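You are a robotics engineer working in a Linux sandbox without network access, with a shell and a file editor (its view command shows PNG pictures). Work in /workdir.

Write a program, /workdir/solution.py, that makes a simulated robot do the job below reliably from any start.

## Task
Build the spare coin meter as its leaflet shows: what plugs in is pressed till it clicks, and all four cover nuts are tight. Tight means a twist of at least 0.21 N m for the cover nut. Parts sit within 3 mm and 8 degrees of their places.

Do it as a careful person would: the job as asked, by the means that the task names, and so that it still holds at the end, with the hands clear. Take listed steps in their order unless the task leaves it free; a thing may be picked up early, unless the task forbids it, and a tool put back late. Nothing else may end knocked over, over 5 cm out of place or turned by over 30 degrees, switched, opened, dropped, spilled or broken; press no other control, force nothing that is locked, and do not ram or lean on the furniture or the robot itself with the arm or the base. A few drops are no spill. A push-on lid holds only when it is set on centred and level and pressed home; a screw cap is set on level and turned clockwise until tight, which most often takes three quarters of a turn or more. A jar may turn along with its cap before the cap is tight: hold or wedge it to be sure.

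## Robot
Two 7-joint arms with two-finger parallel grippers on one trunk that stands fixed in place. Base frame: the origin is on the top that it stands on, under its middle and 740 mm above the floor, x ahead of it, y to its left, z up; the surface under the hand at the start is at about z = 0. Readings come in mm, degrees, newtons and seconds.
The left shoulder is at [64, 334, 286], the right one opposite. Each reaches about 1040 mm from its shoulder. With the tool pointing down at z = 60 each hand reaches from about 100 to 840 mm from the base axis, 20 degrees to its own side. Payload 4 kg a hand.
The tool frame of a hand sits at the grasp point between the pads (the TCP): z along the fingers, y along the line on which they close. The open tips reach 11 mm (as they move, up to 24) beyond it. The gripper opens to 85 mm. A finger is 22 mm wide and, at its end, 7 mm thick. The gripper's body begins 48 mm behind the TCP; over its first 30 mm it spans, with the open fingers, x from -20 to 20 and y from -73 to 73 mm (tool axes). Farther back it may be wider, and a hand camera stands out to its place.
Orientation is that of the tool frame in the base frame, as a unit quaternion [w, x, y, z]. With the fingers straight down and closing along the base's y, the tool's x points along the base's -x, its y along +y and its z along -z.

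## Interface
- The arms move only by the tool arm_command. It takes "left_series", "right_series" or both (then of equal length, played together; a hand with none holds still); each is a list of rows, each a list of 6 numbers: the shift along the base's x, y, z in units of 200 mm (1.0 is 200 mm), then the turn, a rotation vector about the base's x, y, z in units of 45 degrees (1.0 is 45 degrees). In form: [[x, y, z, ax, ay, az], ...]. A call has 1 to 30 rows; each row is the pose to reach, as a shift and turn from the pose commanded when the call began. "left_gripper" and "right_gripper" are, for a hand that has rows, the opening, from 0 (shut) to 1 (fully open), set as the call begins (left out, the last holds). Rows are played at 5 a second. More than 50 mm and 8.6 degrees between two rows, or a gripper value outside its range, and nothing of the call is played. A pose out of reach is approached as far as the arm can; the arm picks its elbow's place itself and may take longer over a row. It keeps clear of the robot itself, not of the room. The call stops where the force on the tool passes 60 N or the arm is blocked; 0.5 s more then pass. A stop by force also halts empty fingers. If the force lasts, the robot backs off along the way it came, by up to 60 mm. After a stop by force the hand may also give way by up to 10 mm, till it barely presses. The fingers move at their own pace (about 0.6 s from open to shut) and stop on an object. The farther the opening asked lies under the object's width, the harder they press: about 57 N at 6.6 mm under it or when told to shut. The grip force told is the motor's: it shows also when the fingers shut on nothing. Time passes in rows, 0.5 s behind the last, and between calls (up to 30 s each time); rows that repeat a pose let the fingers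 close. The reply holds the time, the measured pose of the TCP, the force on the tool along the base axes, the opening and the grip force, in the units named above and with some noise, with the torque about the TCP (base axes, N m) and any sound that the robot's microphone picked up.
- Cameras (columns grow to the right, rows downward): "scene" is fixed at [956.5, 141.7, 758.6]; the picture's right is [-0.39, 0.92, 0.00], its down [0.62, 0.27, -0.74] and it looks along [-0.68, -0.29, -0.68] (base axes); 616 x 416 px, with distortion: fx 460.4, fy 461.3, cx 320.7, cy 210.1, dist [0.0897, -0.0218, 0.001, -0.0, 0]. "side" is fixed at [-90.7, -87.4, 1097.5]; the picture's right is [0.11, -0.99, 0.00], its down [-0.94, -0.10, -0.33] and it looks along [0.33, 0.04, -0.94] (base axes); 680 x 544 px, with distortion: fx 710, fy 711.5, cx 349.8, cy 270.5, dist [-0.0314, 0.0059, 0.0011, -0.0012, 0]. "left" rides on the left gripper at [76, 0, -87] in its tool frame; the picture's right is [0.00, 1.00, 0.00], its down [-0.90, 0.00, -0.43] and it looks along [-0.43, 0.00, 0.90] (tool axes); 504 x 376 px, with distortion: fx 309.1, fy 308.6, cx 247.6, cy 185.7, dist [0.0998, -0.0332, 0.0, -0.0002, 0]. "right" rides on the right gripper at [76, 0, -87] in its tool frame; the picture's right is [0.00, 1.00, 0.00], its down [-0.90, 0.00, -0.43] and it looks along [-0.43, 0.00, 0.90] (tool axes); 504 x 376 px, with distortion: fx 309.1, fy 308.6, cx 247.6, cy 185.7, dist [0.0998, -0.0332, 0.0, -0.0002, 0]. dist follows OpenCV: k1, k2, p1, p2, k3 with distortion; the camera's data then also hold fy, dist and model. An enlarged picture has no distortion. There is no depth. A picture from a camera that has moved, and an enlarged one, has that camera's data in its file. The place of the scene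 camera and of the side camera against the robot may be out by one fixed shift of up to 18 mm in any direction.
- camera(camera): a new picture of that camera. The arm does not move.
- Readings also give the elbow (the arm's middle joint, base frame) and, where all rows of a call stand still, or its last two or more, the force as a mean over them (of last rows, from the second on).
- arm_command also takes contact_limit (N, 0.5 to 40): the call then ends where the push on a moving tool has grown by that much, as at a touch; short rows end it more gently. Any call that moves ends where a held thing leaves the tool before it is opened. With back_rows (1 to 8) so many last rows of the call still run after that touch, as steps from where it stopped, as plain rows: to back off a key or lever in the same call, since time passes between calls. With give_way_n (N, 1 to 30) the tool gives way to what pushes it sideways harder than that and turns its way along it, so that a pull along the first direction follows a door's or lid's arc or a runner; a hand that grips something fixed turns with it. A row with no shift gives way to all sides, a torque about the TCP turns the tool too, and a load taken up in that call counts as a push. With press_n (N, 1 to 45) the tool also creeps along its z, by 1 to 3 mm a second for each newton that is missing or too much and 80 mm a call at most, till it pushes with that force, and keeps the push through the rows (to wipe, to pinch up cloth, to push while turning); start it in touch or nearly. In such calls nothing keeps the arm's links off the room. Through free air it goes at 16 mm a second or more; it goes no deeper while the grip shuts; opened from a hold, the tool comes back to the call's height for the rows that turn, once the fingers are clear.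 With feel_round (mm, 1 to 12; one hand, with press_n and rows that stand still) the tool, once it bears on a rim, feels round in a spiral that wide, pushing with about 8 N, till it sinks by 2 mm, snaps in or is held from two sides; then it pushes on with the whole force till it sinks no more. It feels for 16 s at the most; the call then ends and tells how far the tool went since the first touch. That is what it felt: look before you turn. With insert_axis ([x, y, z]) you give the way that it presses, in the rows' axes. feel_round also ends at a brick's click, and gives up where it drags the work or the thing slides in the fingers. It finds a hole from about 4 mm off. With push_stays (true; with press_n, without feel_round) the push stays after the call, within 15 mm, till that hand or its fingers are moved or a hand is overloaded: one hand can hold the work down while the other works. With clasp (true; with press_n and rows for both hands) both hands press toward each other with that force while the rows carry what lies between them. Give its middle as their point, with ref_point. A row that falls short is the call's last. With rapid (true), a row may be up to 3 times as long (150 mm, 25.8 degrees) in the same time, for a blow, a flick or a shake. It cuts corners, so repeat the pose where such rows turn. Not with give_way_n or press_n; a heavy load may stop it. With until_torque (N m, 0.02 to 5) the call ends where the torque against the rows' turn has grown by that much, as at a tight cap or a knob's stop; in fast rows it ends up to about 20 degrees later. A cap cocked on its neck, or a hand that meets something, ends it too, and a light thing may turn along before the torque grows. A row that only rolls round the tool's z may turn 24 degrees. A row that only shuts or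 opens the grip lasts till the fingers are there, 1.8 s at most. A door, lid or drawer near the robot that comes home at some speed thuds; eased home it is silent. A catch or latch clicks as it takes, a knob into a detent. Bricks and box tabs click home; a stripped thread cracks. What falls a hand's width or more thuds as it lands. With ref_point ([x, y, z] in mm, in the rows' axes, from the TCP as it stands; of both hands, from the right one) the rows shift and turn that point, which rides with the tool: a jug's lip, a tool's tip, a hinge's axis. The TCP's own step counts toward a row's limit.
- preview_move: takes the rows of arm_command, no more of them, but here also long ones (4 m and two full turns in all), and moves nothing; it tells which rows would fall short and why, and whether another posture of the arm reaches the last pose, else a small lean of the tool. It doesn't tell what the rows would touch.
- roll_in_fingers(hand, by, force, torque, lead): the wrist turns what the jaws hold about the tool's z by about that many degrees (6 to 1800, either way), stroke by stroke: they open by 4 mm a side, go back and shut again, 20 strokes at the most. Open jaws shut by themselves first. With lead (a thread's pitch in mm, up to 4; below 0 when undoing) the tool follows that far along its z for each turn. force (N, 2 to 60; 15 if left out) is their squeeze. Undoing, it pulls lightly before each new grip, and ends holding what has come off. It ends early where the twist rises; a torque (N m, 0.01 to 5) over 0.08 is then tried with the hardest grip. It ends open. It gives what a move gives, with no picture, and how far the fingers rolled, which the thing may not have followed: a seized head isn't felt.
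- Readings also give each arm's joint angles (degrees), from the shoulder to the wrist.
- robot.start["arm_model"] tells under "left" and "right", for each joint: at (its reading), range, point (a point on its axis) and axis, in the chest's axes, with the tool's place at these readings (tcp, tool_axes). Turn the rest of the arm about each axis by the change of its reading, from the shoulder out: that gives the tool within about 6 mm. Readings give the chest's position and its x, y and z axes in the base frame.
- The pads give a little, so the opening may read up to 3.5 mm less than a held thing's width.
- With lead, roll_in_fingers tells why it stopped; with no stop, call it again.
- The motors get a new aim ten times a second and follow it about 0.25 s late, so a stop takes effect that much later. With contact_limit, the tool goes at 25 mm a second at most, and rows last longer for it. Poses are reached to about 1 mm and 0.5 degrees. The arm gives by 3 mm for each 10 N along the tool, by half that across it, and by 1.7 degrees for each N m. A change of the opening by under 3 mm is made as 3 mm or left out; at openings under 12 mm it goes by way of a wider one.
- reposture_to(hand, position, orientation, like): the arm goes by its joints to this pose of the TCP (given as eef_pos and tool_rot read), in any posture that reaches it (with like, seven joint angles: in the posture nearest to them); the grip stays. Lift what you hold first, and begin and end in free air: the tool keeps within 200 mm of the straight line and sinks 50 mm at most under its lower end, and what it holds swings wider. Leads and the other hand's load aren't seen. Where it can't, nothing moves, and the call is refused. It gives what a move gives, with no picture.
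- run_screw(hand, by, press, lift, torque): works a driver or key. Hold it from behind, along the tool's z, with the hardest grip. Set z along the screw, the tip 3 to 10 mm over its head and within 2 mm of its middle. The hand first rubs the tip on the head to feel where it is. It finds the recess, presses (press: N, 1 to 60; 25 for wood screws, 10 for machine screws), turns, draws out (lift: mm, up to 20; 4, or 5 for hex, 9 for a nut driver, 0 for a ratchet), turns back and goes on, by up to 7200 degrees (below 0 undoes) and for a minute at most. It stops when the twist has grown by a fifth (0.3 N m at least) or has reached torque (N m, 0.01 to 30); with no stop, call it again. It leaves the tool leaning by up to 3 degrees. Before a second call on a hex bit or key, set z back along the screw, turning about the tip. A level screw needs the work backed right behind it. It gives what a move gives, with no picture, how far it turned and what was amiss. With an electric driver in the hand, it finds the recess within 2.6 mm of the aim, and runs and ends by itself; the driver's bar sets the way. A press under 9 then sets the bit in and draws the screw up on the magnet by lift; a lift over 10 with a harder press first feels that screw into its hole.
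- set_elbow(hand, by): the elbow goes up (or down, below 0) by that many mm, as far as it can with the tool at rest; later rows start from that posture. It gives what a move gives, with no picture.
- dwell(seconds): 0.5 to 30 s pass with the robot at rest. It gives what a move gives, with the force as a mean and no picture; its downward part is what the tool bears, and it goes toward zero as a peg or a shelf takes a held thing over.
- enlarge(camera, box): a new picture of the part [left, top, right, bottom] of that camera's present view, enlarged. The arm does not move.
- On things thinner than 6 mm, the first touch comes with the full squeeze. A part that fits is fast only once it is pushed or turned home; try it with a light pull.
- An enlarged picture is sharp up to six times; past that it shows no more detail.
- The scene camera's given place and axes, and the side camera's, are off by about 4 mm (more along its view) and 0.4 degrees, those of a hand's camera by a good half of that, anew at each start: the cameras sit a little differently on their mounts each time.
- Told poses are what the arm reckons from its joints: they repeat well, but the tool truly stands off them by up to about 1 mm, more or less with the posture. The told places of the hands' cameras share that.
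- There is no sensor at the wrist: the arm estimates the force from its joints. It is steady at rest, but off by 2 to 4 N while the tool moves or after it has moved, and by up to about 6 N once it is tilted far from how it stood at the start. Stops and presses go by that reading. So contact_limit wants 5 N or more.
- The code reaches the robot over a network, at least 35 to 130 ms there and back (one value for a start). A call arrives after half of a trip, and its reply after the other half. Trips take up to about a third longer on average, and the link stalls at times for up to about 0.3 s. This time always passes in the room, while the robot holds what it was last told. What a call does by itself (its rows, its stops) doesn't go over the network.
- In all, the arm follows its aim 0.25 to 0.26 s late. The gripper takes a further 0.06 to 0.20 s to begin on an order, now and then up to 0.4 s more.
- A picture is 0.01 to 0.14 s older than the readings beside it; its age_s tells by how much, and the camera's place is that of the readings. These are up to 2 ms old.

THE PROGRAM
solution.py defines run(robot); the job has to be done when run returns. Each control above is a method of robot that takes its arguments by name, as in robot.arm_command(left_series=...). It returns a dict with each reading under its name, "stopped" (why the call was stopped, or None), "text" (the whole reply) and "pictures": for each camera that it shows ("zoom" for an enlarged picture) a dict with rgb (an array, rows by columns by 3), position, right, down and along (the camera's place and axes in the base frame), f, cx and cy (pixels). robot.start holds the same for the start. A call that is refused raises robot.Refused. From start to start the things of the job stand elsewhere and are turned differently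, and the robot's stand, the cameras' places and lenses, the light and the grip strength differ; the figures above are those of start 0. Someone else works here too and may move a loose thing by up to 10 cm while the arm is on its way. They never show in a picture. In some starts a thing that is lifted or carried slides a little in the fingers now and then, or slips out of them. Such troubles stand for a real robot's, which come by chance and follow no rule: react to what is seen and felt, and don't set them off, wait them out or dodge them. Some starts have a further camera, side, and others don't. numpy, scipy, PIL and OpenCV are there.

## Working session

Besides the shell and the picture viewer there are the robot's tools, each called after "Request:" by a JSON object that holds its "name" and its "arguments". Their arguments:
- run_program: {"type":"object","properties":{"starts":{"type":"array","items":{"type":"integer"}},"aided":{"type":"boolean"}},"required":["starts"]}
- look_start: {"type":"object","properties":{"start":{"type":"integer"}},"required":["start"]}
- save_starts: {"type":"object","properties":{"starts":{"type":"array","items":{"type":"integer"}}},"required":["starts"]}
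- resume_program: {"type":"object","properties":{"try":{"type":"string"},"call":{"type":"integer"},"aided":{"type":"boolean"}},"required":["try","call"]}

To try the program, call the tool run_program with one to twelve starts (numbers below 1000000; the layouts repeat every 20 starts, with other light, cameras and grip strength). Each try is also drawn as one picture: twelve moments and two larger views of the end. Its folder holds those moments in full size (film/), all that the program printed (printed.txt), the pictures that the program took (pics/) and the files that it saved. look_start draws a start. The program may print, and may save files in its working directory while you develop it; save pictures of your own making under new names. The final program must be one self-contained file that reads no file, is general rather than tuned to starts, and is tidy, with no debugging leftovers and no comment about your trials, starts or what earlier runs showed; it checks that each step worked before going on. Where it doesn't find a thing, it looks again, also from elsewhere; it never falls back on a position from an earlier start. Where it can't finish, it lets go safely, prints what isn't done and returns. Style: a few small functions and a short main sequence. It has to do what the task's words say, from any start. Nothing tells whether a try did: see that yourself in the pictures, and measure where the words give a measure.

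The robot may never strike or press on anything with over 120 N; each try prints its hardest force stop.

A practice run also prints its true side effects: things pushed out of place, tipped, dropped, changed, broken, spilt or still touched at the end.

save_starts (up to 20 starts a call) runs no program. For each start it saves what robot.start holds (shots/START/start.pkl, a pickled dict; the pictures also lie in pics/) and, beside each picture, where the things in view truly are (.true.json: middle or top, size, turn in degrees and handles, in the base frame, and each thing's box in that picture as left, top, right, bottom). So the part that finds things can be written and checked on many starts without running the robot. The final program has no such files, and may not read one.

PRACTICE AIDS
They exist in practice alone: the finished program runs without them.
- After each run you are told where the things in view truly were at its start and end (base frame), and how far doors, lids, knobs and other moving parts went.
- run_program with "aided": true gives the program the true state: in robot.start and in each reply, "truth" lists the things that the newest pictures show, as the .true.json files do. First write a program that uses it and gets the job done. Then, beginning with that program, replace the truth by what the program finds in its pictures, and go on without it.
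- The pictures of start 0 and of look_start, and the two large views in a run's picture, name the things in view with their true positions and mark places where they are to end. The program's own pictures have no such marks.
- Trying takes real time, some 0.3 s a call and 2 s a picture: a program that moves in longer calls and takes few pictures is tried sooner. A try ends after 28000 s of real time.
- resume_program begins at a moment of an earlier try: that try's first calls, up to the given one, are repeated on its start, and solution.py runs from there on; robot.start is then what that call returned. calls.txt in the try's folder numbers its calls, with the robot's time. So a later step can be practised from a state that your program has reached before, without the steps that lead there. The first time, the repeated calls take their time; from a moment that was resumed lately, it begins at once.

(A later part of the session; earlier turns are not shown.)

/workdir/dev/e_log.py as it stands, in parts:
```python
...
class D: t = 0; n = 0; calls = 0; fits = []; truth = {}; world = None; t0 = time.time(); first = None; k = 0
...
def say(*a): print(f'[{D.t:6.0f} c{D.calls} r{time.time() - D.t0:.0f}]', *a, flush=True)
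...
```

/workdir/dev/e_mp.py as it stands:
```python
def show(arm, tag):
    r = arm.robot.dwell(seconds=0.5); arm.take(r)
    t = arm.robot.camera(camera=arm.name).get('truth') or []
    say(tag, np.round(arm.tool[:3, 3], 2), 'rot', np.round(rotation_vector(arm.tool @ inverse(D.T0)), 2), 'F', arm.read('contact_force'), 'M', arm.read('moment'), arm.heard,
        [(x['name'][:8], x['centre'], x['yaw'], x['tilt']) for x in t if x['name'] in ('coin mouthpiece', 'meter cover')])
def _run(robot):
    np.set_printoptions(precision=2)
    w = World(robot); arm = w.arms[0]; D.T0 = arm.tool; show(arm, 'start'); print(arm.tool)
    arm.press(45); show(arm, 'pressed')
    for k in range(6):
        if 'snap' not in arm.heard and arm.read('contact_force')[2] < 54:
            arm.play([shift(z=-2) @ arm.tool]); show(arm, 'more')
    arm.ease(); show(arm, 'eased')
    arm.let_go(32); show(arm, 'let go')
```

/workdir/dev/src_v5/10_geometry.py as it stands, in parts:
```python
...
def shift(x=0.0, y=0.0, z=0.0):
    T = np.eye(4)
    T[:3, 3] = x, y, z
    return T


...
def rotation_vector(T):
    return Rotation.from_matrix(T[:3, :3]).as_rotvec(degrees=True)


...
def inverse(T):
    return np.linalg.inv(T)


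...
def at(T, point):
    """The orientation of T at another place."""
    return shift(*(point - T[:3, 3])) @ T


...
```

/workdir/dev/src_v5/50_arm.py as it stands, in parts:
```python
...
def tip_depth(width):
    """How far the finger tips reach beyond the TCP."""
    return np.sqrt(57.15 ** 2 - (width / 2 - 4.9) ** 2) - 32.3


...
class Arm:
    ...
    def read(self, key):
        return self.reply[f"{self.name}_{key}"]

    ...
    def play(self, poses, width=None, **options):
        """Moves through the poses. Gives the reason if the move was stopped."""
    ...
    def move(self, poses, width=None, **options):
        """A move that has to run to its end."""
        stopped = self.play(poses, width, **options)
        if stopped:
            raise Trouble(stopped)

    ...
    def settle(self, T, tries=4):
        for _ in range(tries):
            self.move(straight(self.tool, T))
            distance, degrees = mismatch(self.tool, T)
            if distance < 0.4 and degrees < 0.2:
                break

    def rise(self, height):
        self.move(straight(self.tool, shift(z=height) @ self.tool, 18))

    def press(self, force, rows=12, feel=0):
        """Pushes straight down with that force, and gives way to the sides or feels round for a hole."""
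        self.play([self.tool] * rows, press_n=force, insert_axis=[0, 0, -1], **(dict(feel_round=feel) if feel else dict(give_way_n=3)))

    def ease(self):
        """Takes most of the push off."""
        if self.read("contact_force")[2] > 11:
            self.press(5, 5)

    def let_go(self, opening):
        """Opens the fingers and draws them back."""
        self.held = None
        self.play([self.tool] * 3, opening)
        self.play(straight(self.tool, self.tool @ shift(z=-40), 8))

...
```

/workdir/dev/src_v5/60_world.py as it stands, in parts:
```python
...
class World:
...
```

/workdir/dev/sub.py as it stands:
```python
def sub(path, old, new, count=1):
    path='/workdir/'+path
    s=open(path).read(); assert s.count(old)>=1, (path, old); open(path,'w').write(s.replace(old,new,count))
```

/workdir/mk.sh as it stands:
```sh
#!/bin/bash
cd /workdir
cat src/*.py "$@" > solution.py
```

Request:
{"name": "resume_program", "arguments": {"try": "037_start133", "call": 1044, "aided": true}}

```text
start 133: the program ran to its end; ended at 2152 s after 31 calls; force stops 0; side effects: meter mouth is still touched; picture: runs/038_start133/film.png
truly, at the start (base frame, mm): spare meter case middle [266.0, -3.0, 34.0], turned -92.0 degrees; circuit board middle [404.0, -202.0, 43.0], turned 96.0 degrees; coin chute middle [411.0, -362.0, 28.0], turned -90.0 degrees; token box middle [312.0, -208.0, 29.0], turned -90.0 degrees; meter cover middle [353.0, 260.0, 32.0], turned -90.0 degrees; relay middle [212.0, -147.0, 21.0], turned 98.0 degrees; timer module middle [247.0, -245.0, 24.0], turned -90.0 degrees; display module middle [228.0, -398.0, 20.0], turned 146.0 degrees; meter fuse middle [372.0, -322.0, 18.0], turned 52.0 degrees; coin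 sensor middle [460.0, -338.0, 17.0], turned -107.0 degrees; cover nut middle [202.0, 286.0, 16.0], turned 72.0 degrees; cover nut middle [96.0, 239.0, 7.0], turned 115.0 degrees; cover nut middle [200.0, 237.0, 16.0], turned -52.0 degrees; cover nut middle [150.0, 197.0, 9.0], turned -174.0 degrees; start button cap middle [124.0, -277.0, 8.0], turned 146.0 degrees; coin mouthpiece middle [193.0, -312.0, 18.0], turned -176.0 degrees
truly, at the end (base frame, mm): spare meter case middle [266.0, -3.0, 34.0], turned -92.0 degrees; circuit board middle [317.0, -6.0, 40.0], turned -92.0 degrees; coin chute middle [239.0, 47.0, 25.0], turned 89.0 degrees; token box middle [187.0, -1.0, 26.0], turned -92.0 degrees; meter cover middle [266.0, -4.0, 61.0], turned -92.0 degrees; relay middle [302.0, 43.0, 33.0], turned -92.0 degrees; timer module middle [300.0, -53.0, 33.0], turned -91.0 degrees; display module middle [349.0, -6.0, 33.0], turned 89.0 degrees; meter fuse middle [346.0, 42.0, 32.0], turned -54.0 degrees; coin sensor middle [237.0, -25.0, 21.0], turned 88.0 degrees; cover nut middle [166.0, -88.0, 61.0], turned 32.0 degrees; cover nut middle [360.0, -93.0, 61.0], turned -87.0 degrees; cover nut middle [171.0, 86.0, 61.0], turned -83.0 degrees; cover nut middle [365.0, 81.0, 61.0], turned -163.0 degrees; start button cap middle [124.0, -277.0, 8.0], turned 146.0 degrees; coin mouthpiece middle [240.0, 46.0, 69.0], turned 89.0 degrees
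[  2130 c2 r2788] start [ 186.8 -602.2  339.7] rot [-0. -0.  0.] F [0.3, 1.3, 0.8] M [-0.1, -0.01, -0.1]  [('meter co', [266.0, -4.0, 61.0], -92.0, 0), ('coin mou', [240.0, 46.0, 69.0], 89.0, 1)]
[[   0.42   -0.91    0.    186.8 ]
 [  -0.91   -0.42    0.   -602.2 ]
 [   0.     -0.     -1.    339.7 ]
 [   0.      0.      0.      1.  ]]
[  2133 c3 r2798]     arm_ r {'press_n': 45} [ 187.  -602.1  267.8] F [0.1, 0.2, 0.7] w 43.5 0.1 []
[  2134 c5 r2802] pressed [ 186.9 -602.1  267.9] rot [-0. -0.  0.] F [0.0, 0.1, 0.7] M [-0.07, 0.0, -0.1]  [('meter co', [266.0, -4.0, 61.0], -92.0, 0), ('coin mou', [240.0, 46.0, 69.0], 89.0, 1)]
[  2136 c8 r2809] more [ 186.8 -602.   266. ] rot [-0. -0.  0.] F [-0.7, 0.2, -0.1] M [-0.06, -0.11, -0.08]  [('meter co', [266.0, -4.0, 61.0], -92.0, 0), ('coin mou', [240.0, 46.0, 69.0], 89.0, 1)]
[  2138 c11 r2815] more [ 186.8 -602.5  264.5] rot [-0. -0.  0.] F [-0.1, 0.3, -0.4] M [-0.07, -0.02, -0.06]  [('meter co', [266.0, -4.0, 61.0], -92.0, 0), ('coin mou', [240.0, 46.0, 69.0], 89.0, 1)]
[  2140 c14 r2821] more [ 186.8 -602.4  261.7] rot [-0. -0.  0.] F [-1.1, 0.8, 0.3] M [-0.13, -0.17, -0.11]  [('meter co', [266.0, -4.0, 61.0], -92.0, 0), ('coin mou', [240.0, 46.0, 69.0], 89.0, 1)]
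[  2142 c17 r2827] more [ 186.8 -602.5  259.7] rot [-0. -0.  0.] F [-0.5, -0.2, 0.3] M [0.01, -0.06, -0.1]  [('meter co', [266.0, -4.0, 61.0], -92.0, 0), ('coin mou', [240.0, 46.0, 69.0], 89.0, 1)]
[  2144 c20 r2833] more [ 186.8 -602.5  257.7] rot [-0. -0.  0.] F [0.8, -0.3, 0.5] M [0.04, 0.14, -0.06]  [('meter co', [266.0, -4.0, 61.0], -92.0, 0), ('coin mou', [240.0, 46.0, 69.0], 89.0, 1)]
[  2146 c23 r2838] more [ 186.9 -602.4  255.7] rot [-0. -0.  0.] F [-0.7, -0.3, 0.3] M [0.05, -0.1, -0.05]  [('meter co', [266.0, -4.0, 61.0], -92.0, 0), ('coin mou', [240.0, 46.0, 69.0], 89.0, 1)]
[  2148 c25 r2842] eased [ 186.9 -602.4  255.7] rot [-0. -0.  0.] F [-0.7, -0.4, 0.3] M [0.05, -0.11, -0.06]  [('meter co', [266.0, -4.0, 61.0], -92.0, 0), ('coin mou', [240.0, 46.0, 69.0], 89.0, 1)]
[  2151 c27 r2850] LET GO opening 32 lean 0 
[  2152 c29 r2854] let go [ 187.  -602.   296.3] rot [-0.   -0.    0.51] F [-1.0, 0.1, -0.9] M [-0.02, -0.17, -0.15]  [('meter co', [266.0, -4.0, 61.0], -92.0, 0), ('coin mou', [240.0, 46.0, 69.0], 89.0, 1)]
[  2152 c29 r2854] END
```

```bash
cd /workdir && sed -i 's/w.arms\[0\]/w.arms[1]/' dev/e_mp.py && ./mk.sh dev/e_log.py dev/e_mp.py
```

```text
(no output)
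```

Request:
{"name": "resume_program", "arguments": {"try": "037_start133", "call": 1044, "aided": true}}

```text
start 133: the program ran to its end; ended at 2148 s after 23 calls; force stops 0; side effects: none; picture: runs/039_start133/film.png
truly, at the start (base frame, mm): spare meter case middle [266.0, -3.0, 34.0], turned -92.0 degrees; circuit board middle [404.0, -202.0, 43.0], turned 96.0 degrees; coin chute middle [411.0, -362.0, 28.0], turned -90.0 degrees; token box middle [312.0, -208.0, 29.0], turned -90.0 degrees; meter cover middle [353.0, 260.0, 32.0], turned -90.0 degrees; relay middle [212.0, -147.0, 21.0], turned 98.0 degrees; timer module middle [247.0, -245.0, 24.0], turned -90.0 degrees; display module middle [228.0, -398.0, 20.0], turned 146.0 degrees; meter fuse middle [372.0, -322.0, 18.0], turned 52.0 degrees; coin sensor middle [460.0, -338.0, 17.0], turned -107.0 degrees; cover nut middle [202.0, 286.0, 16.0], turned 72.0 degrees; cover nut middle [96.0, 239.0, 7.0], turned 115.0 degrees; cover nut middle [200.0, 237.0, 16.0], turned -52.0 degrees; cover nut middle [150.0, 197.0, 9.0], turned -174.0 degrees; start button cap middle [124.0, -277.0, 8.0], turned 146.0 degrees; coin mouthpiece middle [193.0, -312.0, 18.0], turned -176.0 degrees
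truly, at the end (base frame, mm): spare meter case middle [266.0, -3.0, 34.0], turned -92.0 degrees; circuit board middle [317.0, -6.0, 40.0], turned -92.0 degrees; coin chute middle [239.0, 47.0, 25.0], turned 89.0 degrees; meter cover middle [266.0, -4.0, 61.0], turned -92.0 degrees; display module middle [349.0, -6.0, 33.0], turned 89.0 degrees; cover nut middle [166.0, -88.0, 61.0], turned 32.0 degrees; cover nut middle [360.0, -93.0, 61.0], turned -87.0 degrees; cover nut middle [171.0, 86.0, 61.0], turned -83.0 degrees; cover nut middle [365.0, 81.0, 61.0], turned -163.0 degrees; start button cap middle [124.0, -277.0, 8.0], turned 146.0 degrees; coin mouthpiece middle [239.0, 47.0, 60.0], turned 89.0 degrees; meter cover board middle [315.0, 260.0, 11.0], turned -90.0 degrees; coin meter leaflet middle [580.0, 0.0, 133.0], turned -90.0 degrees; meter module board middle [315.0, -270.0, 9.0], turned -90.0 degrees
[  2130 c2 r7] start [239.4  46.4  87.9] rot [ 0.    0.16 -0.  ] F [-0.3, -0.9, 1.1] M [0.14, -0.17, -0.09]  [('meter co', [266.0, -4.0, 61.0], -92.0, 0), ('coin mou', [240.0, 46.0, 69.0], 89.0, 1)]
[[ -0.03  -1.     0.   239.4 ]
 [ -1.     0.03  -0.    46.4 ]
 [  0.    -0.    -1.    87.9 ]
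 [  0.     0.     0.     1.  ]]
[  2133 c3 r22]     arm_ l {'press_n': 45} [239.   47.4  77.7] F [-0.5, 0.8, 42.7] w 22.0 45.3 []
[  2134 c5 r32] pressed [239.   47.4  77.7] rot [-0.73 -0.4   0.16] F [-0.6, 0.6, 40.7] M [0.03, -0.24, -0.08]  [('meter co', [266.0, -4.0, 61.0], -92.0, 0), ('coin mou', [239.0, 46.0, 60.0], 88.0, 5)]
[  2136 c8 r48] more [239.   47.4  77.7] rot [-0.73 -0.4   0.16] F [-0.9, 1.3, 46.0] M [0.25, -0.18, 0.13]  [('meter co', [266.0, -4.0, 61.0], -92.0, 0), ('coin mou', [239.0, 46.0, 60.0], 88.0, 5)]
[  2138 c11 r63] more [239.   47.4  77.6] rot [-0.73 -0.4   0.16] F [-1.1, 2.8, 53.7] M [0.24, 0.12, -0.02]  [('meter co', [266.0, -4.0, 61.0], -92.0, 0), ('coin mou', [239.0, 46.0, 60.0], 88.0, 5)]
[  2140 c14 r79] more [239.   47.4  77.6] rot [-0.74 -0.4   0.32] F [-1.7, 3.5, 58.0] M [0.28, -0.04, 0.0]  [('meter co', [266.0, -4.0, 61.0], -92.0, 0), ('coin mou', [239.0, 46.0, 60.0], 88.0, 5)]
[  2142 c15 r88]     arm_ l {'press_n': 5} [239.   47.7  77.8] F [2.0, -4.2, 5.6] w 22.0 44.6 []
[  2143 c17 r96] eased [238.9  47.7  77.8] rot [-1.39 -0.55  0.65] F [2.0, -4.4, 4.2] M [0.22, -0.12, 0.08]  [('meter co', [266.0, -4.0, 61.0], -92.0, 0), ('coin mou', [239.0, 47.0, 60.0], 89.0, 6)]
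[  2147 c19 r104] LET GO opening 32 lean 2 
[  2148 c21 r105] let go [237.4  50.7 116.2] rot [-1.22 -0.39  0.81] F [-0.5, -0.8, 0.2] M [0.06, -0.29, -0.1]  [('meter co', [266.0, -4.0, 61.0], -92.0, 0), ('coin mou', [239.0, 47.0, 60.0], 89.0, 6)]
[  2148 c21 r105] END
```

```bash
cd /workdir; cat > dev/e_mp.py <<'EOF'
def show(arm, tag):
    t = arm.robot.camera(camera=arm.name).get('truth') or []
    say(tag, np.round((inverse(D.T0) @ arm.tool)[:3, 3], 2), 'rot', np.round(rotation_vector(inverse(D.T0) @ arm.tool), 2), 'F', arm.read('contact_force'), 'M', arm.read('moment'), arm.heard,
        [(x['name'][:8], x['centre'], x['yaw'], x['tilt']) for x in t if x['name'] in ('coin mouthpiece',)])
def _run(robot):
    np.set_printoptions(precision=2)
    w = World(robot); arm = w.arms[1]; T0 = D.T0 = arm.tool
    for dx, dy in ((-2,0),(-1.5,0),(-1,0),(-0.5,0),(0,0),(0.5,0),(1,0),(1.5,0),(2,0)):
        arm.settle(T0 @ shift(dx, dy, 1), 3)
        arm.play([arm.tool] * 12, press_n=5, insert_axis=[0, 0, -1]); show(arm, f'dx {dx} dy {dy}')
        arm.rise(8)
        if 'snap' in arm.heard: break
EOF
./mk.sh dev/e_log.py dev/e_mp.py
```

```text
(no output)
```

Request:
{"name": "resume_program", "arguments": {"try": "037_start133", "call": 1044, "aided": true}}

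```text
start 133: the program ran to its end; ended at 2185 s after 55 calls; force stops 0; side effects: meter mouth is still touched; picture: runs/040_start133/film.png
truly, at the start (base frame, mm): spare meter case middle [266.0, -3.0, 34.0], turned -92.0 degrees; circuit board middle [404.0, -202.0, 43.0], turned 96.0 degrees; coin chute middle [411.0, -362.0, 28.0], turned -90.0 degrees; token box middle [312.0, -208.0, 29.0], turned -90.0 degrees; meter cover middle [353.0, 260.0, 32.0], turned -90.0 degrees; relay middle [212.0, -147.0, 21.0], turned 98.0 degrees; timer module middle [247.0, -245.0, 24.0], turned -90.0 degrees; display module middle [228.0, -398.0, 20.0], turned 146.0 degrees; meter fuse middle [372.0, -322.0, 18.0], turned 52.0 degrees; coin sensor middle [460.0, -338.0, 17.0], turned -107.0 degrees; cover nut middle [202.0, 286.0, 16.0], turned 72.0 degrees; cover nut middle [96.0, 239.0, 7.0], turned 115.0 degrees; cover nut middle [200.0, 237.0, 16.0], turned -52.0 degrees; cover nut middle [150.0, 197.0, 9.0], turned -174.0 degrees; start button cap middle [124.0, -277.0, 8.0], turned 146.0 degrees; coin mouthpiece middle [193.0, -312.0, 18.0], turned -176.0 degrees
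truly, at the end (base frame, mm): spare meter case middle [266.0, -3.0, 34.0], turned -92.0 degrees; circuit board middle [317.0, -6.0, 40.0], turned -92.0 degrees; coin chute middle [239.0, 47.0, 25.0], turned 89.0 degrees; meter cover middle [266.0, -4.0, 61.0], turned -92.0 degrees; display module middle [349.0, -6.0, 33.0], turned 89.0 degrees; cover nut middle [166.0, -88.0, 61.0], turned 32.0 degrees; cover nut middle [360.0, -93.0, 61.0], turned -87.0 degrees; cover nut middle [171.0, 86.0, 61.0], turned -83.0 degrees; cover nut middle [365.0, 81.0, 61.0], turned -163.0 degrees; start button cap middle [124.0, -277.0, 8.0], turned 146.0 degrees; coin mouthpiece middle [239.0, 44.0, 69.0], turned 89.0 degrees; meter cover board middle [315.0, 260.0, 11.0], turned -90.0 degrees; meter module board middle [315.0, -270.0, 9.0], turned -90.0 degrees; coin meter leaflet middle [580.0, 0.0, 133.0], turned -90.0 degrees
2.8]
[  2147 c16 r53]     arm_ l {'press_n': 5} [239.   46.7  83.3] F [-1.7, -2.4, 4.3] w 22.0 44.8 []
[  2147 c17 r53] dx -1 dy 0 [-0.5   0.43  4.7 ] rot [ 0.49 -0.01  0.  ] F [-1.7, -2.4, 4.3] M [0.37, -0.34, 0.17]  [('coin mou', [239.0, 46.0, 64.0], 89.0, 1)]
[  2151 c21 r62]     settled [-0.02  0.9  -0.4 ] [-0.17 -0.48  0.08] [40.8, 26.7, -22.3, 124.9, 20.4, 31.3, 12.9]
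[  2154 c22 r71]     arm_ l {'press_n': 5} [239.   47.1  83.4] F [-2.3, -0.5, 4.3] w 22.0 44.6 []
[  2154 c23 r71] dx -0.5 dy 0 [-0.9   0.44  4.6 ] rot [ 0.49  0.16 -0.08] F [-2.3, -0.5, 4.3] M [0.08, -0.3, 0.09]  [('coin mou', [239.0, 46.0, 64.0], 89.0, 1)]
[  2157 c27 r80]     settled [-0.1  0.8  0.4] [-0.09 -0.57  0.  ] [40.9, 26.6, -22.4, 124.8, 20.3, 31.4, 12.9]
[  2160 c28 r87]     arm_ l {'press_n': 5} [239.   46.7  83.5] F [-0.7, -2.2, 3.2] w 22.0 44.9 []
[  2160 c29 r88] dx 0 dy 0 [-0.5   0.43  4.5 ] rot [0.49 0.16 0.  ] F [-0.7, -2.2, 3.2] M [0.28, -0.21, 0.16]  [('coin mou', [239.0, 46.0, 64.0], 89.0, 1)]
[  2162 c32 r93]     settled [0.31 0.   0.2 ] [0.   0.16 0.08] [40.0, 27.1, -23.1, 124.1, 19.6, 32.1, 13.9]
[  2166 c33 r101]     arm_ l {'press_n': 5} [239.3  46.1  81.3] F [-0.7, -0.3, 3.6] w 22.0 44.6 []
[  2166 c34 r101] dx 0.5 dy 0 [0.09 0.13 6.7 ] rot [-0.32  0.   -0.08] F [-0.7, -0.3, 3.6] M [0.0, -0.19, 0.21]  [('coin mou', [240.0, 45.0, 62.0], 89.0, 1)]
[  2169 c38 r109]     settled [ 0.02 -0.7  -0.  ] [0.08 0.24 0.  ] [40.2, 27.2, -23.0, 123.9, 19.6, 32.2, 13.7]
[  2172 c39 r117]     arm_ l {'press_n': 5} [239.6  44.6  81.6] F [-1.6, -0.6, 5.0] w 22.0 44.8 []
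[  2172 c40 r117] dx 1 dy 0 [ 1.59 -0.21  6.4 ] rot [-0.16  0.16 -0.  ] F [-1.6, -0.6, 5.0] M [0.04, -0.43, 0.13]  [('coin mou', [240.0, 44.0, 62.0], 89.0, 1)]
[  2175 c44 r126]     settled [-0.47  0.2  -0.3 ] [-0.49 -0.16 -0.  ] [40.3, 26.9, -22.8, 124.6, 19.9, 31.2, 13.4]
[  2178 c45 r133]     arm_ l {'press_n': 5} [239.1  45.1  81.4] F [-0.6, 0.0, 5.6] w 22.0 44.6 []
[  2178 c46 r134] dx 1.5 dy 0 [1.1 0.3 6.6] rot [ 0.09  0.57 -0.  ] F [-0.6, 0.0, 5.6] M [-0.05, -0.23, 0.21]  [('coin mou', [239.0, 44.0, 62.0], 89.0, 1)]
[  2181 c50 r143]     settled [-0.85  0.    0.1 ] [ 0.    0.16 -0.  ] [40.3, 27.2, -23.0, 124.0, 19.7, 32.1, 13.5]
[  2184 c51 r150]     arm_ l {'press_n': 5} [238.6  44.4  81.5] F [-1.0, -0.3, 4.7] w 22.0 45.2 []
[  2184 c52 r151] dx 2 dy 0 [1.81 0.78 6.5 ] rot [-0.16  0.16 -0.  ] F [-1.0, -0.3, 4.7] M [-0.08, -0.39, 0.21]  [('coin mou', [239.0, 44.0, 62.0], 89.0, 1)]
[  2185 c53 r153] END
```

```bash
cd /workdir && python3 - <<'EOF'
exec(open('/workdir/dev/sub.py').read())
sub('dev/e_mp.py','((-2,0),(-1.5,0),(-1,0),(-0.5,0),(0,0),(0.5,0),(1,0),(1.5,0),(2,0))','((1.5,0),(0.7,0),(-3,0),(-2.3,0),(-1.6,0),(-1,0),(-.5,0),(0,0),(-1,1),(-1,-1))')
sub('dev/e_mp.py','press_n=5','press_n=12')
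sub('dev/e_mp.py','shift(dx, dy, 1), 3','shift(dx, dy, 3), 3')
sub('dev/e_mp.py',"""    say(tag,""","""    print(tag,""")
sub('dev/e_mp.py',"""def _run(robot):
""","""def _run(robot):
    globals()['say'] = lambda *a: None
""")
EOF
./mk.sh dev/e_log.py dev/e_mp.py
```

```text
(no output)
```

Request:
{"name": "resume_program", "arguments": {"try": "037_start133", "call": 1044, "aided": true}}

```text
start 133: the program ran to its end; ended at 2190 s after 59 calls; force stops 0; side effects: meter mouth is still touched; picture: runs/041_start133/film.png
truly, at the start (base frame, mm): spare meter case middle [266.0, -3.0, 34.0], turned -92.0 degrees; circuit board middle [404.0, -202.0, 43.0], turned 96.0 degrees; coin chute middle [411.0, -362.0, 28.0], turned -90.0 degrees; token box middle [312.0, -208.0, 29.0], turned -90.0 degrees; meter cover middle [353.0, 260.0, 32.0], turned -90.0 degrees; relay middle [212.0, -147.0, 21.0], turned 98.0 degrees; timer module middle [247.0, -245.0, 24.0], turned -90.0 degrees; display module middle [228.0, -398.0, 20.0], turned 146.0 degrees; meter fuse middle [372.0, -322.0, 18.0], turned 52.0 degrees; coin sensor middle [460.0, -338.0, 17.0], turned -107.0 degrees; cover nut middle [202.0, 286.0, 16.0], turned 72.0 degrees; cover nut middle [96.0, 239.0, 7.0], turned 115.0 degrees; cover nut middle [200.0, 237.0, 16.0], turned -52.0 degrees; cover nut middle [150.0, 197.0, 9.0], turned -174.0 degrees; start button cap middle [124.0, -277.0, 8.0], turned 146.0 degrees; coin mouthpiece middle [193.0, -312.0, 18.0], turned -176.0 degrees
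truly, at the end (base frame, mm): spare meter case middle [265.0, -3.0, 34.0], turned -91.0 degrees; circuit board middle [317.0, -5.0, 40.0], turned -91.0 degrees; coin chute middle [238.0, 47.0, 25.0], turned 89.0 degrees; meter cover middle [265.0, -4.0, 61.0], turned -91.0 degrees; display module middle [349.0, -6.0, 33.0], turned 89.0 degrees; cover nut middle [166.0, -88.0, 61.0], turned 32.0 degrees; cover nut middle [360.0, -93.0, 61.0], turned -86.0 degrees; cover nut middle [170.0, 86.0, 61.0], turned -83.0 degrees; cover nut middle [364.0, 81.0, 61.0], turned -163.0 degrees; start button cap middle [124.0, -277.0, 8.0], turned 146.0 degrees; coin mouthpiece middle [239.0, 46.0, 62.0], turned 88.0 degrees; meter cover board middle [315.0, 260.0, 11.0], turned -90.0 degrees; meter module board middle [315.0, -270.0, 9.0], turned -90.0 degrees; coin meter leaflet middle [580.0, 0.0, 133.0], turned -90.0 degrees
dx 1.5 dy 0 [2.1  0.27 6.4 ] rot [0.24 0.08 0.16] F [-2.3, 2.0, 12.4] M [-0.06, -0.2, 0.11]  [('coin mou', [240.0, 43.0, 62.0], 88.0, 1)]
dx 0.7 dy 0 [0.7  0.51 6.6 ] rot [-0.08  0.41  0.16] F [-2.3, 1.4, 10.3] M [-0.03, -0.35, 0.14]  [('coin mou', [239.0, 45.0, 62.0], 88.0, 1)]
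dx -3 dy 0 [-1.5   0.26  6.  ] rot [-0.16  0.    0.16] F [-1.0, 0.6, 11.4] M [-0.02, -0.41, 0.23]  [('coin mou', [240.0, 47.0, 63.0], 88.0, 1)]
dx -2.3 dy 0 [-1.41 -0.14  6.3 ] rot [-0.08 -0.08  0.16] F [-4.3, 0.6, 13.0] M [0.06, -0.15, 0.08]  [('coin mou', [240.0, 47.0, 63.0], 88.0, 1)]
dx -1.6 dy 0 [-1.5   0.36  6.1 ] rot [ 0.33  0.16 -0.  ] F [-2.8, 1.3, 12.3] M [-0.01, -0.11, 0.08]  [('coin mou', [240.0, 47.0, 63.0], 88.0, 1)]
dx -1 dy 0 [-0.1   0.53  5.9 ] rot [ 0.32 -0.17  0.  ] F [-1.4, 0.0, 12.0] M [0.11, -0.2, 0.23]  [('coin mou', [239.0, 46.0, 63.0], 89.0, 1)]
dx -0.5 dy 0 [-0.1   0.23  6.  ] rot [ 0.09  0.57 -0.  ] F [-4.7, 0.5, 10.2] M [-0.07, -0.36, 0.08]  [('coin mou', [240.0, 45.0, 63.0], 88.0, 1)]
dx 0 dy 0 [0.5  0.22 6.7 ] rot [-0.08  0.24 -0.  ] F [-3.3, 1.7, 10.4] M [-0.06, -0.42, 0.22]  [('coin mou', [239.0, 45.0, 62.0], 88.0, 1)]
dx -1 dy 1 [-0.29  0.63  6.  ] rot [ 0.08  0.08 -0.  ] F [-1.1, -0.3, 11.7] M [0.11, -0.25, 0.07]  [('coin mou', [239.0, 46.0, 63.0], 89.0, 1)]
dx -1 dy -1 [-0.4   0.54  7.1 ] rot [-0.65  0.01  0.16] F [-6.6, 0.5, 10.6] M [-0.01, -0.22, 0.11]  [('coin mou', [239.0, 46.0, 62.0], 88.0, 1)]
```

```bash
cd /workdir && grep -a -H "PRESS mouthpiece\|PUSH_HOME mouth\|hold .*coin\|PICK mouthpiece" runs/0[23]*/printed.txt | grep -av "038_\|039_" | sed 's/runs.//; s/.printed.txt//; s/ c[0-9]* r[0-9]*\]/]/; s/  */ /g' | cut -c1-170 | tail -50; grep -a -A22 "PRESS mouthpiece" runs/034_start110/printed.txt 2>/dev/null | cut -c1-190 | head -40; ls runs | tail -22
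```

```text
025_start0:[ 2216] PICK mouthpiece left [ 155.7 -331.2 35.6] direct False lean 39 cost 20.9 width 48 opening 63 strain 2.6
025_start0:[ 2306] PICK mouthpiece left [ 255.5 -210.7 37.2] direct True lean 0 cost 3.4 width 22 opening 37 strain 0.7
025_start0:[ 2338] PRESS mouthpiece feel 0 proud -3.6 [ 0. 0.8 -3.6] [-1. -0.4 0.7] heard: snap
025_start12:[ 2037] PICK mouthpiece left [ 190.5 -300.2 38.4] direct True lean 0 cost 4.3 width 22 opening 37 strain 1.5
025_start12:[ 2099] PICK mouthpiece left [ 190.4 -300.3 34.9] direct True lean 0 cost 5.1 width 48 opening 63 strain 1.8
025_start12:[ 2133] PRESS mouthpiece feel 0 proud -0.9 [ 0.4 1.2 -0.9] [-0.5 -1.3 0.2] 
025_start12:[ 2152] PUSH_HOME mouthpiece False
025_start12:[ 2161] PICK mouthpiece left [377.7 29.9 85.9] direct True lean 5 cost 4.3 width 22 opening 37 strain 0.5
025_start12:[ 2191] PRESS mouthpiece feel 0 proud 0.6 [0.4 0. 0.6] [ 0. -0. 0.] 
025_start12:[ 2206] PUSH_HOME mouthpiece False
025_start12:[ 2215] PICK mouthpiece left [377.7 30.8 85.8] direct True lean 5 cost 4.4 width 22 opening 37 strain 0.5
025_start12:[ 2245] PRESS mouthpiece feel 0 proud -8.0 [ 1.4 0.6 -8. ] [ 1.3 -1. 0.5] heard: snap
029_start4:[ 2499] PICK mouthpiece left [ 232.5 -320.9 37.7] direct True lean 1 cost 4.1 width 22 opening 37 strain 1.1
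029_start4:[ 2532] PRESS mouthpiece feel 0 proud 0.5 [-1.7 0.8 0.5] [-0.9 0.1 0.2] 
029_start4:[ 2548] PUSH_HOME mouthpiece True
029_start7:[ 1609] PICK mouthpiece right [ 206.7 -407.2 33.3] direct False lean 31 cost 14.4 width 22 opening 37 strain 0.2
029_start7:[ 1698] PICK mouthpiece right [ 357.9 -254.7 38.1] direct True lean 0 cost 2.9 width 22 opening 37 strain 0.2
029_start7:[ 1728] PRESS mouthpiece feel 0 proud -0.5 [-0.9 0.6 -0.5] [0.2 0. 0.4] heard: snap
030_start102:[ 3335] PICK mouthpiece left [ 263.7 -258.3 38. ] direct True lean 0 cost 3.5 width 22 opening 37 strain 0.9
030_start102:[ 3367] PRESS mouthpiece feel 0 proud -0.4 [-0.6 -1.2 -0.4] [-0.8 0.3 0.1] heard: snap
032_start100:[ 2286] PICK mouthpiece right [ 162.3 -356. 34.4] direct False lean 37 cost 17.8 width 22 opening 37 strain 0.5
032_start100:[ 2332] PICK mouthpiece right [ 422.8 -365.9 37.4] direct True lean 0 cost 3.4 width 22 opening 37 strain 0.6
032_start100:[ 2367] PRESS mouthpiece feel 0 proud -0.1 [ 0. 0.4 -0.1] [-0.1 -0.1 0. ] 
032_start100:[ 2383] PUSH_HOME mouthpiece True
032_start103:[ 2224] PICK mouthpiece left [ 213.7 -228.3 37.4] direct True lean 1 cost 3.6 width 22 opening 37 strain 0.8
032_start103:[ 2349] PICK mouthpiece left [ 212.9 -227.1 37.4] direct True lean 0 cost 3.6 width 22 opening 37 strain 0.8
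032_start103:[ 2384] PRESS mouthpiece feel 0 proud 0.8 [ 0.1 -0.4 0.8] [-0.1 0.1 0.5] 
032_start103:[ 2398] PUSH_HOME mouthpiece True
033_start105:[ 2771] PICK mouthpiece left [ 192.4 -295. 31. ] direct False lean 2 cost 16.5 width 48 opening 63 strain 1.7
033_start105:[ 2822] PICK mouthpiece left [451.3 154. 28.3] direct True lean 0 cost 3.1 width 22 opening 37 strain 0.4
033_start105:[ 2855] PRESS mouthpiece feel 0 proud 2.6 [ 0.3 -0.7 2.6] [-2.9 -1.7 0.7] 
033_start105:[ 2872] PUSH_HOME mouthpiece True
033_start106:[ 2348] PICK mouthpiece left [ 238.1 -239.1 38.2] direct True lean 0 cost 3.4 width 22 opening 37 strain 0.7
033_start106:[ 2381] PRESS mouthpiece feel 0 proud 0.4 [ 0.1 -0.7 0.4] [0.2 0.2 0.1] heard: snap
033_start108:[ 2242] PICK mouthpiece right [ 200.2 -238.9 24.8] direct False lean 28 cost 14.7 width 48 opening 63 strain 0.2
033_start108:[ 2290] PICK mouthpiece right [ 292.3 -137.1 33.9] direct True lean 42 cost 5.4 width 48 opening 63 strain 0.4
033_start108:[ 2326] PRESS mouthpiece feel 0 proud 4.4 [1.5 0.6 4.4] [ 1.1 0.1 -0.4] 
033_start108:[ 2341] PRESS mouthpiece feel 3 proud 4.4 [0.9 0.9 4.4] [ 0.6 -0.7 1.1] 
033_start108:[ 2365] PICK mouthpiece right [269.1 -75.3 37.6] direct True lean 0 cost 3.5 width 22 opening 37 strain 0.4
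033_start108:[ 2398] PRESS mouthpiece feel 0 proud 0.1 [-0.2 1. 0.1] [ 0.5 -0. -0. ] 
033_start108:[ 2411] PUSH_HOME mouthpiece True
033_start109:[ 4228] PICK mouthpiece right [ 197.7 -432. 26.7] direct False lean 28 cost 15.4 width 48 opening 63 strain 0.2
033_start109:[ 4271] PICK mouthpiece right [ 273.7 -391.4 33.1] direct True lean 42 cost 4.8 width 48 opening 63 strain 0.3
033_start109:[ 4307] PRESS mouthpiece feel 0 proud 2.0 [0.8 0.3 2. ] [ 0.1 -0.2 0.1] 
033_start109:[ 4322] PUSH_HOME mouthpiece True
034_start110:[ 2211] PICK mouthpiece left [ 222.2 -209.9 37.6] direct True lean 0 cost 3.4 width 22 opening 37 strain 0.7
034_start110:[ 2243] PRESS mouthpiece feel 0 proud 0.2 [ 0. -0.7 0.2] [-0.1 0.3 0.3] heard: snap
034_start111:[ 2270] PICK mouthpiece left [ 268. -266.9 36.7] direct True lean 0 cost 3.5 width 22 opening 37 strain 0.8
034_start111:[ 2302] PRESS mouthpiece feel 0 proud 0.9 [-0.4 -0.2 0.9] [-0.4 0.1 -0.1] 
034_start111:[ 2318] PUSH_HOME mouthpiece True
[  2243 c1110 r3470] PRESS mouthpiece feel 0 proud 0.2 [ 0.  -0.7  0.2] [-0.1  0.3  0.3] heard: snap
[  2246 c1112 r3478] LET GO opening 37 lean 0 ('mouthpiece', array([307.7, 198.1,  57.2]))
[  2246 c1112 r3478] ===== cap 14
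[  2267 c1127 r3506] examine case right [ 0.1  1.2 -1.3] [ 0. -0. -0.]  #122 share 0.49 n 4517 v3
[  2267 c1127 r3506] PICK cap right [211.3 -34.9  36.7] direct True lean 1 cost 3.8 width 24 opening 39 strain 0.2
[  2282 c1132 r3519] confirm cap [-0.  -0.2  0. ] [0. 0. 0.] #123 share 0.71 n 47 v1
[  2286 c1134 r3522]     arm_ r  [211.6 -36.1  35.7] F [-1.0, -2.5, 2.4] w 23.6 46.6 []
[  2291 c1139 r3530] sight [-0.5  0.1  0. ] [-0. -0. -0.] #124 share 0.45 n 279 v1
[  2294 c1144 r3536] sight [ 0.  -0.   0.2] [-0. -0. -0.] #125 share 0.43 n 384 v2
[  2294 c1145 r3537] hold [-0. -0. -0.] [-0. -0.  0.] [0.59, 0.59]  #126 share 0.59 n 54 v1
[  2298 c1149 r3542]     settled [0.2 0.5 0.8] [ 0.4 -0.5  0.2] [36.0, 48.0, -26.6, 79.0, 23.3, 57.9, 7.8]
[  2301 c1150 r3557]     arm_ r {'press_n': 45} [416.8 100.2  78.3] F [-2.4, -5.0, 43.2] w 23.6 46.9 ['heard: snap']
[  2302 c1151 r3571]     arm_ r {'press_n': 5} [415.8  99.2  78.1] F [1.1, 1.9, 6.4] w 23.6 46.9 []
[  2302 c1151 r3571] PRESS cap feel 0 proud -3.8 [-0.5  0.  -3.8] [-0.2 -1.3  1.3] heard: snap
[  2306 c1153 r3581] LET GO opening 39 lean 1 ('cap', array([416.4,  99.8,  57. ]))
[  2313 c1156 r3587] END
033_start105
033_start106
033_start108
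033_start109
034_start110
034_start111
035_start114
035_start115
035_start116
035_start117
036_start117
036_start12
036_start4
036_start7
037_start118
037_start124
037_start133
037_start137
038_start133
039_start133
040_start133
041_start133
```

```bash
cd /workdir && cat > dev/e_mp.py <<'EOF'
def show(arm, tag):
    t = arm.robot.camera(camera=arm.name).get('truth') or []
    print(tag, np.round((inverse(D.T0) @ arm.tool)[:3, 3], 2), 'rot', np.round(rotation_vector(inverse(D.T0) @ arm.tool), 2), 'F', arm.read('contact_force'), 'M', arm.read('moment'), arm.heard,
        [(x['name'][:8], x['centre'], x['yaw'], x['tilt']) for x in t if x['name'] in ('coin mouthpiece', 'meter cover')])
def _run(robot):
    globals()['say'] = lambda *a: None
    np.set_printoptions(precision=2)
    w = World(robot); arm = w.arms[1]; T0 = D.T0 = arm.tool
    arm.press(45); show(arm, 'pressed'); arm.ease(); show(arm, 'eased')
    for way in WAYS:
        if 'snap' not in arm.heard:
            arm.play([shift(*T0[:3, 0] * way) @ arm.tool] * 4, press_n=8, insert_axis=[0, 0, -1]); show(arm, f'slid {way}')
            arm.press(45); show(arm, 'pressed'); arm.ease(); show(arm, 'eased')
    arm.let_go(32); show(arm, 'let go')
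WAYS = (2.5, -5, -2.5)
EOF
./mk.sh dev/e_log.py dev/e_mp.py
```

```text
(no output)
```

Request:
{"name": "resume_program", "arguments": {"try": "037_start133", "call": 1044, "aided": true}}

```text
start 133: the program ran to its end; ended at 2157 s after 27 calls; force stops 0; side effects: none; picture: runs/042_start133/film.png
truly, at the start (base frame, mm): spare meter case middle [266.0, -3.0, 34.0], turned -92.0 degrees; circuit board middle [404.0, -202.0, 43.0], turned 96.0 degrees; coin chute middle [411.0, -362.0, 28.0], turned -90.0 degrees; token box middle [312.0, -208.0, 29.0], turned -90.0 degrees; meter cover middle [353.0, 260.0, 32.0], turned -90.0 degrees; relay middle [212.0, -147.0, 21.0], turned 98.0 degrees; timer module middle [247.0, -245.0, 24.0], turned -90.0 degrees; display module middle [228.0, -398.0, 20.0], turned 146.0 degrees; meter fuse middle [372.0, -322.0, 18.0], turned 52.0 degrees; coin sensor middle [460.0, -338.0, 17.0], turned -107.0 degrees; cover nut middle [202.0, 286.0, 16.0], turned 72.0 degrees; cover nut middle [96.0, 239.0, 7.0], turned 115.0 degrees; cover nut middle [200.0, 237.0, 16.0], turned -52.0 degrees; cover nut middle [150.0, 197.0, 9.0], turned -174.0 degrees; start button cap middle [124.0, -277.0, 8.0], turned 146.0 degrees; coin mouthpiece middle [193.0, -312.0, 18.0], turned -176.0 degrees
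truly, at the end (base frame, mm): spare meter case middle [266.0, -3.0, 34.0], turned -92.0 degrees; circuit board middle [317.0, -6.0, 40.0], turned -92.0 degrees; coin chute middle [239.0, 47.0, 25.0], turned 89.0 degrees; meter cover middle [266.0, -4.0, 61.0], turned -92.0 degrees; display module middle [349.0, -6.0, 33.0], turned 89.0 degrees; cover nut middle [166.0, -88.0, 61.0], turned 32.0 degrees; cover nut middle [360.0, -93.0, 61.0], turned -87.0 degrees; cover nut middle [171.0, 86.0, 61.0], turned -83.0 degrees; cover nut middle [365.0, 81.0, 61.0], turned -163.0 degrees; start button cap middle [124.0, -277.0, 8.0], turned 146.0 degrees; coin mouthpiece middle [240.0, 47.0, 60.0], turned 89.0 degrees; meter cover board middle [315.0, 260.0, 11.0], turned -90.0 degrees; coin meter leaflet middle [580.0, 0.0, 133.0], turned -90.0 degrees; meter module board middle [315.0, -270.0, 9.0], turned -90.0 degrees
pressed [-1.11  0.17 10.2 ] rot [ 0.09  0.73 -0.  ] F [-1.0, 2.3, 45.5] M [0.33, -0.04, -0.05]  [('meter co', [266.0, -4.0, 61.0], -92.0, 0), ('coin mou', [240.0, 46.0, 60.0], 88.0, 5)]
eased [-1.21  0.17 10.1 ] rot [-0.07  0.89 -0.33] F [1.6, -2.9, 3.9] M [-0.05, -0.15, 0.04]  [('meter co', [266.0, -4.0, 61.0], -92.0, 0), ('coin mou', [240.0, 47.0, 60.0], 89.0, 6)]
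slid 2.5 [-1.11  0.17 10.1 ] rot [-0.07  0.73 -0.33] F [1.4, 0.8, 7.6] M [0.03, -0.1, 0.06]  [('meter co', [266.0, -4.0, 61.0], -92.0, 0), ('coin mou', [240.0, 46.0, 60.0], 89.0, 5)]
pressed [-1.11  0.07 10.2 ] rot [-0.23  0.73 -0.33] F [-1.1, 2.7, 45.0] M [0.22, -0.18, -0.07]  [('meter co', [266.0, -4.0, 61.0], -92.0, 0), ('coin mou', [240.0, 46.0, 60.0], 89.0, 5)]
eased [-1.11  0.07 10.2 ] rot [-0.32  0.65 -0.65] F [0.7, -4.3, 6.3] M [-0.07, -0.16, -0.02]  [('meter co', [266.0, -4.0, 61.0], -92.0, 0), ('coin mou', [240.0, 47.0, 60.0], 89.0, 5)]
slid -5 [-1.31  0.18 10.2 ] rot [-0.15  0.97 -0.81] F [1.4, -11.0, 5.8] M [-0.12, -0.02, 0.0]  [('meter co', [266.0, -4.0, 61.0], -92.0, 0), ('coin mou', [240.0, 47.0, 60.0], 89.0, 6)]
pressed [-0.92 -0.03 10.4 ] rot [-0.41 -0.08 -0.97] F [-2.7, 1.9, 44.3] M [-0.19, -0.16, 0.16]  [('meter co', [266.0, -4.0, 61.0], -92.0, 0), ('coin mou', [240.0, 47.0, 60.0], 89.0, 5)]
eased [-0.81  0.06 10.3 ] rot [-0.33 -0.32 -0.97] F [1.7, -1.9, 6.9] M [-0.3, -0.05, 0.08]  [('meter co', [266.0, -4.0, 61.0], -92.0, 0), ('coin mou', [240.0, 47.0, 60.0], 89.0, 5)]
slid -2.5 [-0.92 -0.03 10.3 ] rot [-0.49 -0.32 -0.81] F [0.2, -6.3, 7.5] M [-0.22, -0.13, 0.12]  [('meter co', [266.0, -4.0, 61.0], -92.0, 0), ('coin mou', [240.0, 47.0, 60.0], 89.0, 5)]
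pressed [-0.91  0.07 10.4 ] rot [-0.33 -0.16 -0.81] F [-2.8, 1.5, 43.8] M [-0.02, -0.11, 0.28]  [('meter co', [266.0, -4.0, 61.0], -92.0, 0), ('coin mou', [240.0, 47.0, 60.0], 89.0, 5)]
eased [-0.82 -0.04 10.4 ] rot [-0.41 -0.4  -0.81] F [-0.1, -3.6, 6.0] M [-0.26, -0.24, 0.15]  [('meter co', [266.0, -4.0, 61.0], -92.0, 0), ('coin mou', [240.0, 47.0, 60.0], 89.0, 5)]
let go [ -3.44   0.97 -27.21] rot [-0.58 -1.21 -0.48] F [-1.2, -1.1, -0.1] M [0.1, -0.25, -0.16]  [('meter co', [266.0, -4.0, 61.0], -92.0, 0), ('coin mou', [240.0, 47.0, 60.0], 89.0, 5)]
```

```bash
cd /workdir; python3 - <<'EOF'
s=open('/workdir/dev/e_mp.py').read().split("    for way in WAYS")[0]
s+='''    arm.let_go(37); show(arm, 'let go')
    arm.move([arm.tool], 0)
    for way in WAYS:
        if 'snap' not in arm.heard:
            arm.settle(at(T0, np.array([239.4, 46.4, 66.5 + tip_depth(0) + 6])) @ shift(way))
            arm.press(10, 8); show(arm, f'touch {way}')
            arm.press(45); show(arm, f'pressed {way}')
            for _ in range(8):
                if "snap" not in arm.heard and arm.read("contact_force")[2] < 54:
                    arm.play([shift(z=-2) @ arm.tool])
            show(arm, 'harder'); arm.ease(); arm.rise(15); show(arm, 'risen')
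WAYS = (0, -14, 14, 0)
'''
open('/workdir/dev/e_mp.py','w').write(s)
EOF
./mk.sh dev/e_log.py dev/e_mp.py
```

```text
(no output)
```

Request:
{"name": "resume_program", "arguments": {"try": "037_start133", "call": 1044, "aided": true}}

```text
start 133: the program ran to its end; ended at 2176 s after 51 calls; force stops 0; side effects: none; picture: runs/043_start133/film.png
truly, at the start (base frame, mm): spare meter case middle [266.0, -3.0, 34.0], turned -92.0 degrees; circuit board middle [404.0, -202.0, 43.0], turned 96.0 degrees; coin chute middle [411.0, -362.0, 28.0], turned -90.0 degrees; token box middle [312.0, -208.0, 29.0], turned -90.0 degrees; meter cover middle [353.0, 260.0, 32.0], turned -90.0 degrees; relay middle [212.0, -147.0, 21.0], turned 98.0 degrees; timer module middle [247.0, -245.0, 24.0], turned -90.0 degrees; display module middle [228.0, -398.0, 20.0], turned 146.0 degrees; meter fuse middle [372.0, -322.0, 18.0], turned 52.0 degrees; coin sensor middle [460.0, -338.0, 17.0], turned -107.0 degrees; cover nut middle [202.0, 286.0, 16.0], turned 72.0 degrees; cover nut middle [96.0, 239.0, 7.0], turned 115.0 degrees; cover nut middle [200.0, 237.0, 16.0], turned -52.0 degrees; cover nut middle [150.0, 197.0, 9.0], turned -174.0 degrees; start button cap middle [124.0, -277.0, 8.0], turned 146.0 degrees; coin mouthpiece middle [193.0, -312.0, 18.0], turned -176.0 degrees
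truly, at the end (base frame, mm): spare meter case middle [266.0, -4.0, 34.0], turned -92.0 degrees; circuit board middle [317.0, -6.0, 40.0], turned -92.0 degrees; coin chute middle [239.0, 47.0, 25.0], turned 89.0 degrees; meter cover middle [266.0, -4.0, 61.0], turned -92.0 degrees; display module middle [349.0, -6.0, 33.0], turned 89.0 degrees; cover nut middle [166.0, -88.0, 61.0], turned 32.0 degrees; cover nut middle [360.0, -93.0, 61.0], turned -87.0 degrees; cover nut middle [171.0, 86.0, 61.0], turned -83.0 degrees; cover nut middle [365.0, 81.0, 61.0], turned -163.0 degrees; start button cap middle [124.0, -277.0, 8.0], turned 146.0 degrees; coin mouthpiece middle [239.0, 46.0, 58.0], turned 88.0 degrees; meter cover board middle [315.0, 260.0, 11.0], turned -90.0 degrees; meter module board middle [315.0, -270.0, 9.0], turned -90.0 degrees; coin meter leaflet middle [580.0, 0.0, 133.0], turned -90.0 degrees
in mou', [240.0, 47.0, 60.0], 89.0, 6)]
let go [ -3.32   1.47 -28.21] rot [-0.07  0.89 -0.33] F [-1.0, -1.1, 0.4] M [0.03, -0.2, -0.18]  [('meter co', [266.0, -4.0, 61.0], -92.0, 0), ('coin mou', [240.0, 47.0, 60.0], 89.0, 6)]
touch 0 [-0.5  -0.41 -4.3 ] rot [ 0.08  0.08 -0.32] F [-2.3, 1.1, 11.5] M [0.04, -0.27, 0.16]  [('meter co', [266.0, -4.0, 61.0], -92.0, 0), ('coin mou', [240.0, 46.0, 60.0], 89.0, 5)]
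pressed 0 [-0.79  0.2  -3.8 ] rot [ 0.99  1.45 -0.16] F [-0.8, 1.3, 45.5] M [-0.18, -0.31, 0.17]  [('meter co', [266.0, -4.0, 61.0], -92.0, 0), ('coin mou', [240.0, 47.0, 60.0], 89.0, 5)]
harder [-0.89  0.21 -3.6 ] rot [ 1.15  1.61 -0.  ] F [-2.3, 4.3, 58.2] M [-0.28, -0.23, 0.13]  [('meter co', [266.0, -4.0, 61.0], -92.0, 0), ('coin mou', [240.0, 47.0, 60.0], 89.0, 5)]
risen [ -6.5    3.09 -17.22] rot [ 0.42  1.05 -0.16] F [-0.7, -1.7, 0.4] M [0.1, -0.28, -0.21]  [('meter co', [266.0, -4.0, 61.0], -92.0, 0), ('coin mou', [239.0, 47.0, 60.0], 88.0, 5)]
touch -14 [-14.7   -0.14  -3.02] rot [-0.24  0.08  0.32] F [-2.6, 0.7, 10.8] M [0.05, -0.49, 0.1]  [('meter co', [266.0, -4.0, 61.0], -92.0, 0), ('coin mou', [239.0, 47.0, 60.0], 88.0, 5)]
pressed -14 [-15.6   -0.01  -2.12] rot [0.35 2.27 0.4 ] F [-1.8, 2.2, 45.3] M [-0.15, -0.33, 0.14]  [('meter co', [266.0, -4.0, 61.0], -92.0, 0), ('coin mou', [240.0, 47.0, 60.0], 88.0, 5)]
harder [-15.6    0.09  -2.12] rot [0.44 2.35 0.4 ] F [-2.9, 4.3, 56.3] M [-0.15, -0.29, 0.15]  [('meter co', [266.0, -4.0, 61.0], -92.0, 0), ('coin mou', [240.0, 47.0, 60.0], 88.0, 5)]
risen [-19.82   2.44 -15.84] rot [-0.22  1.54  0.32] F [-1.7, -0.5, 1.1] M [-0.04, -0.42, -0.09]  [('meter co', [266.0, -4.0, 61.0], -92.0, 0), ('coin mou', [239.0, 47.0, 60.0], 88.0, 5)]
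touch 14 [13.8  -0.38 -5.68] rot [-0.08  0.08 -0.  ] F [-1.5, 0.5, 7.9] M [0.02, -0.35, 0.05]  [('meter co', [266.0, -4.0, 61.0], -92.0, 0), ('coin mou', [239.0, 47.0, 60.0], 88.0, 5)]
pressed 14 [14.8  -0.28 -1.28] rot [ 0.49  0.64 -0.16] F [-1.8, 2.4, 46.6] M [0.04, -0.33, 0.18] heard: snap [('meter co', [266.0, -4.0, 61.0], -92.0, 0), ('coin mou', [240.0, 46.0, 58.0], 88.0, 1)]
harder [14.8  -0.28 -1.28] rot [ 0.49  0.64 -0.16] F [-1.8, 2.4, 46.6] M [0.04, -0.33, 0.18] heard: snap [('meter co', [266.0, -4.0, 61.0], -92.0, 0), ('coin mou', [240.0, 46.0, 58.0], 88.0, 1)]
risen [ 10.66   1.57 -14.29] rot [-0.32  0.17 -0.16] F [-2.0, -0.3, 0.8] M [-0.02, -0.48, -0.1] heard: snap [('meter co', [266.0, -4.0, 61.0], -92.0, 0), ('coin mou', [239.0, 46.0, 58.0], 88.0, 1)]
```

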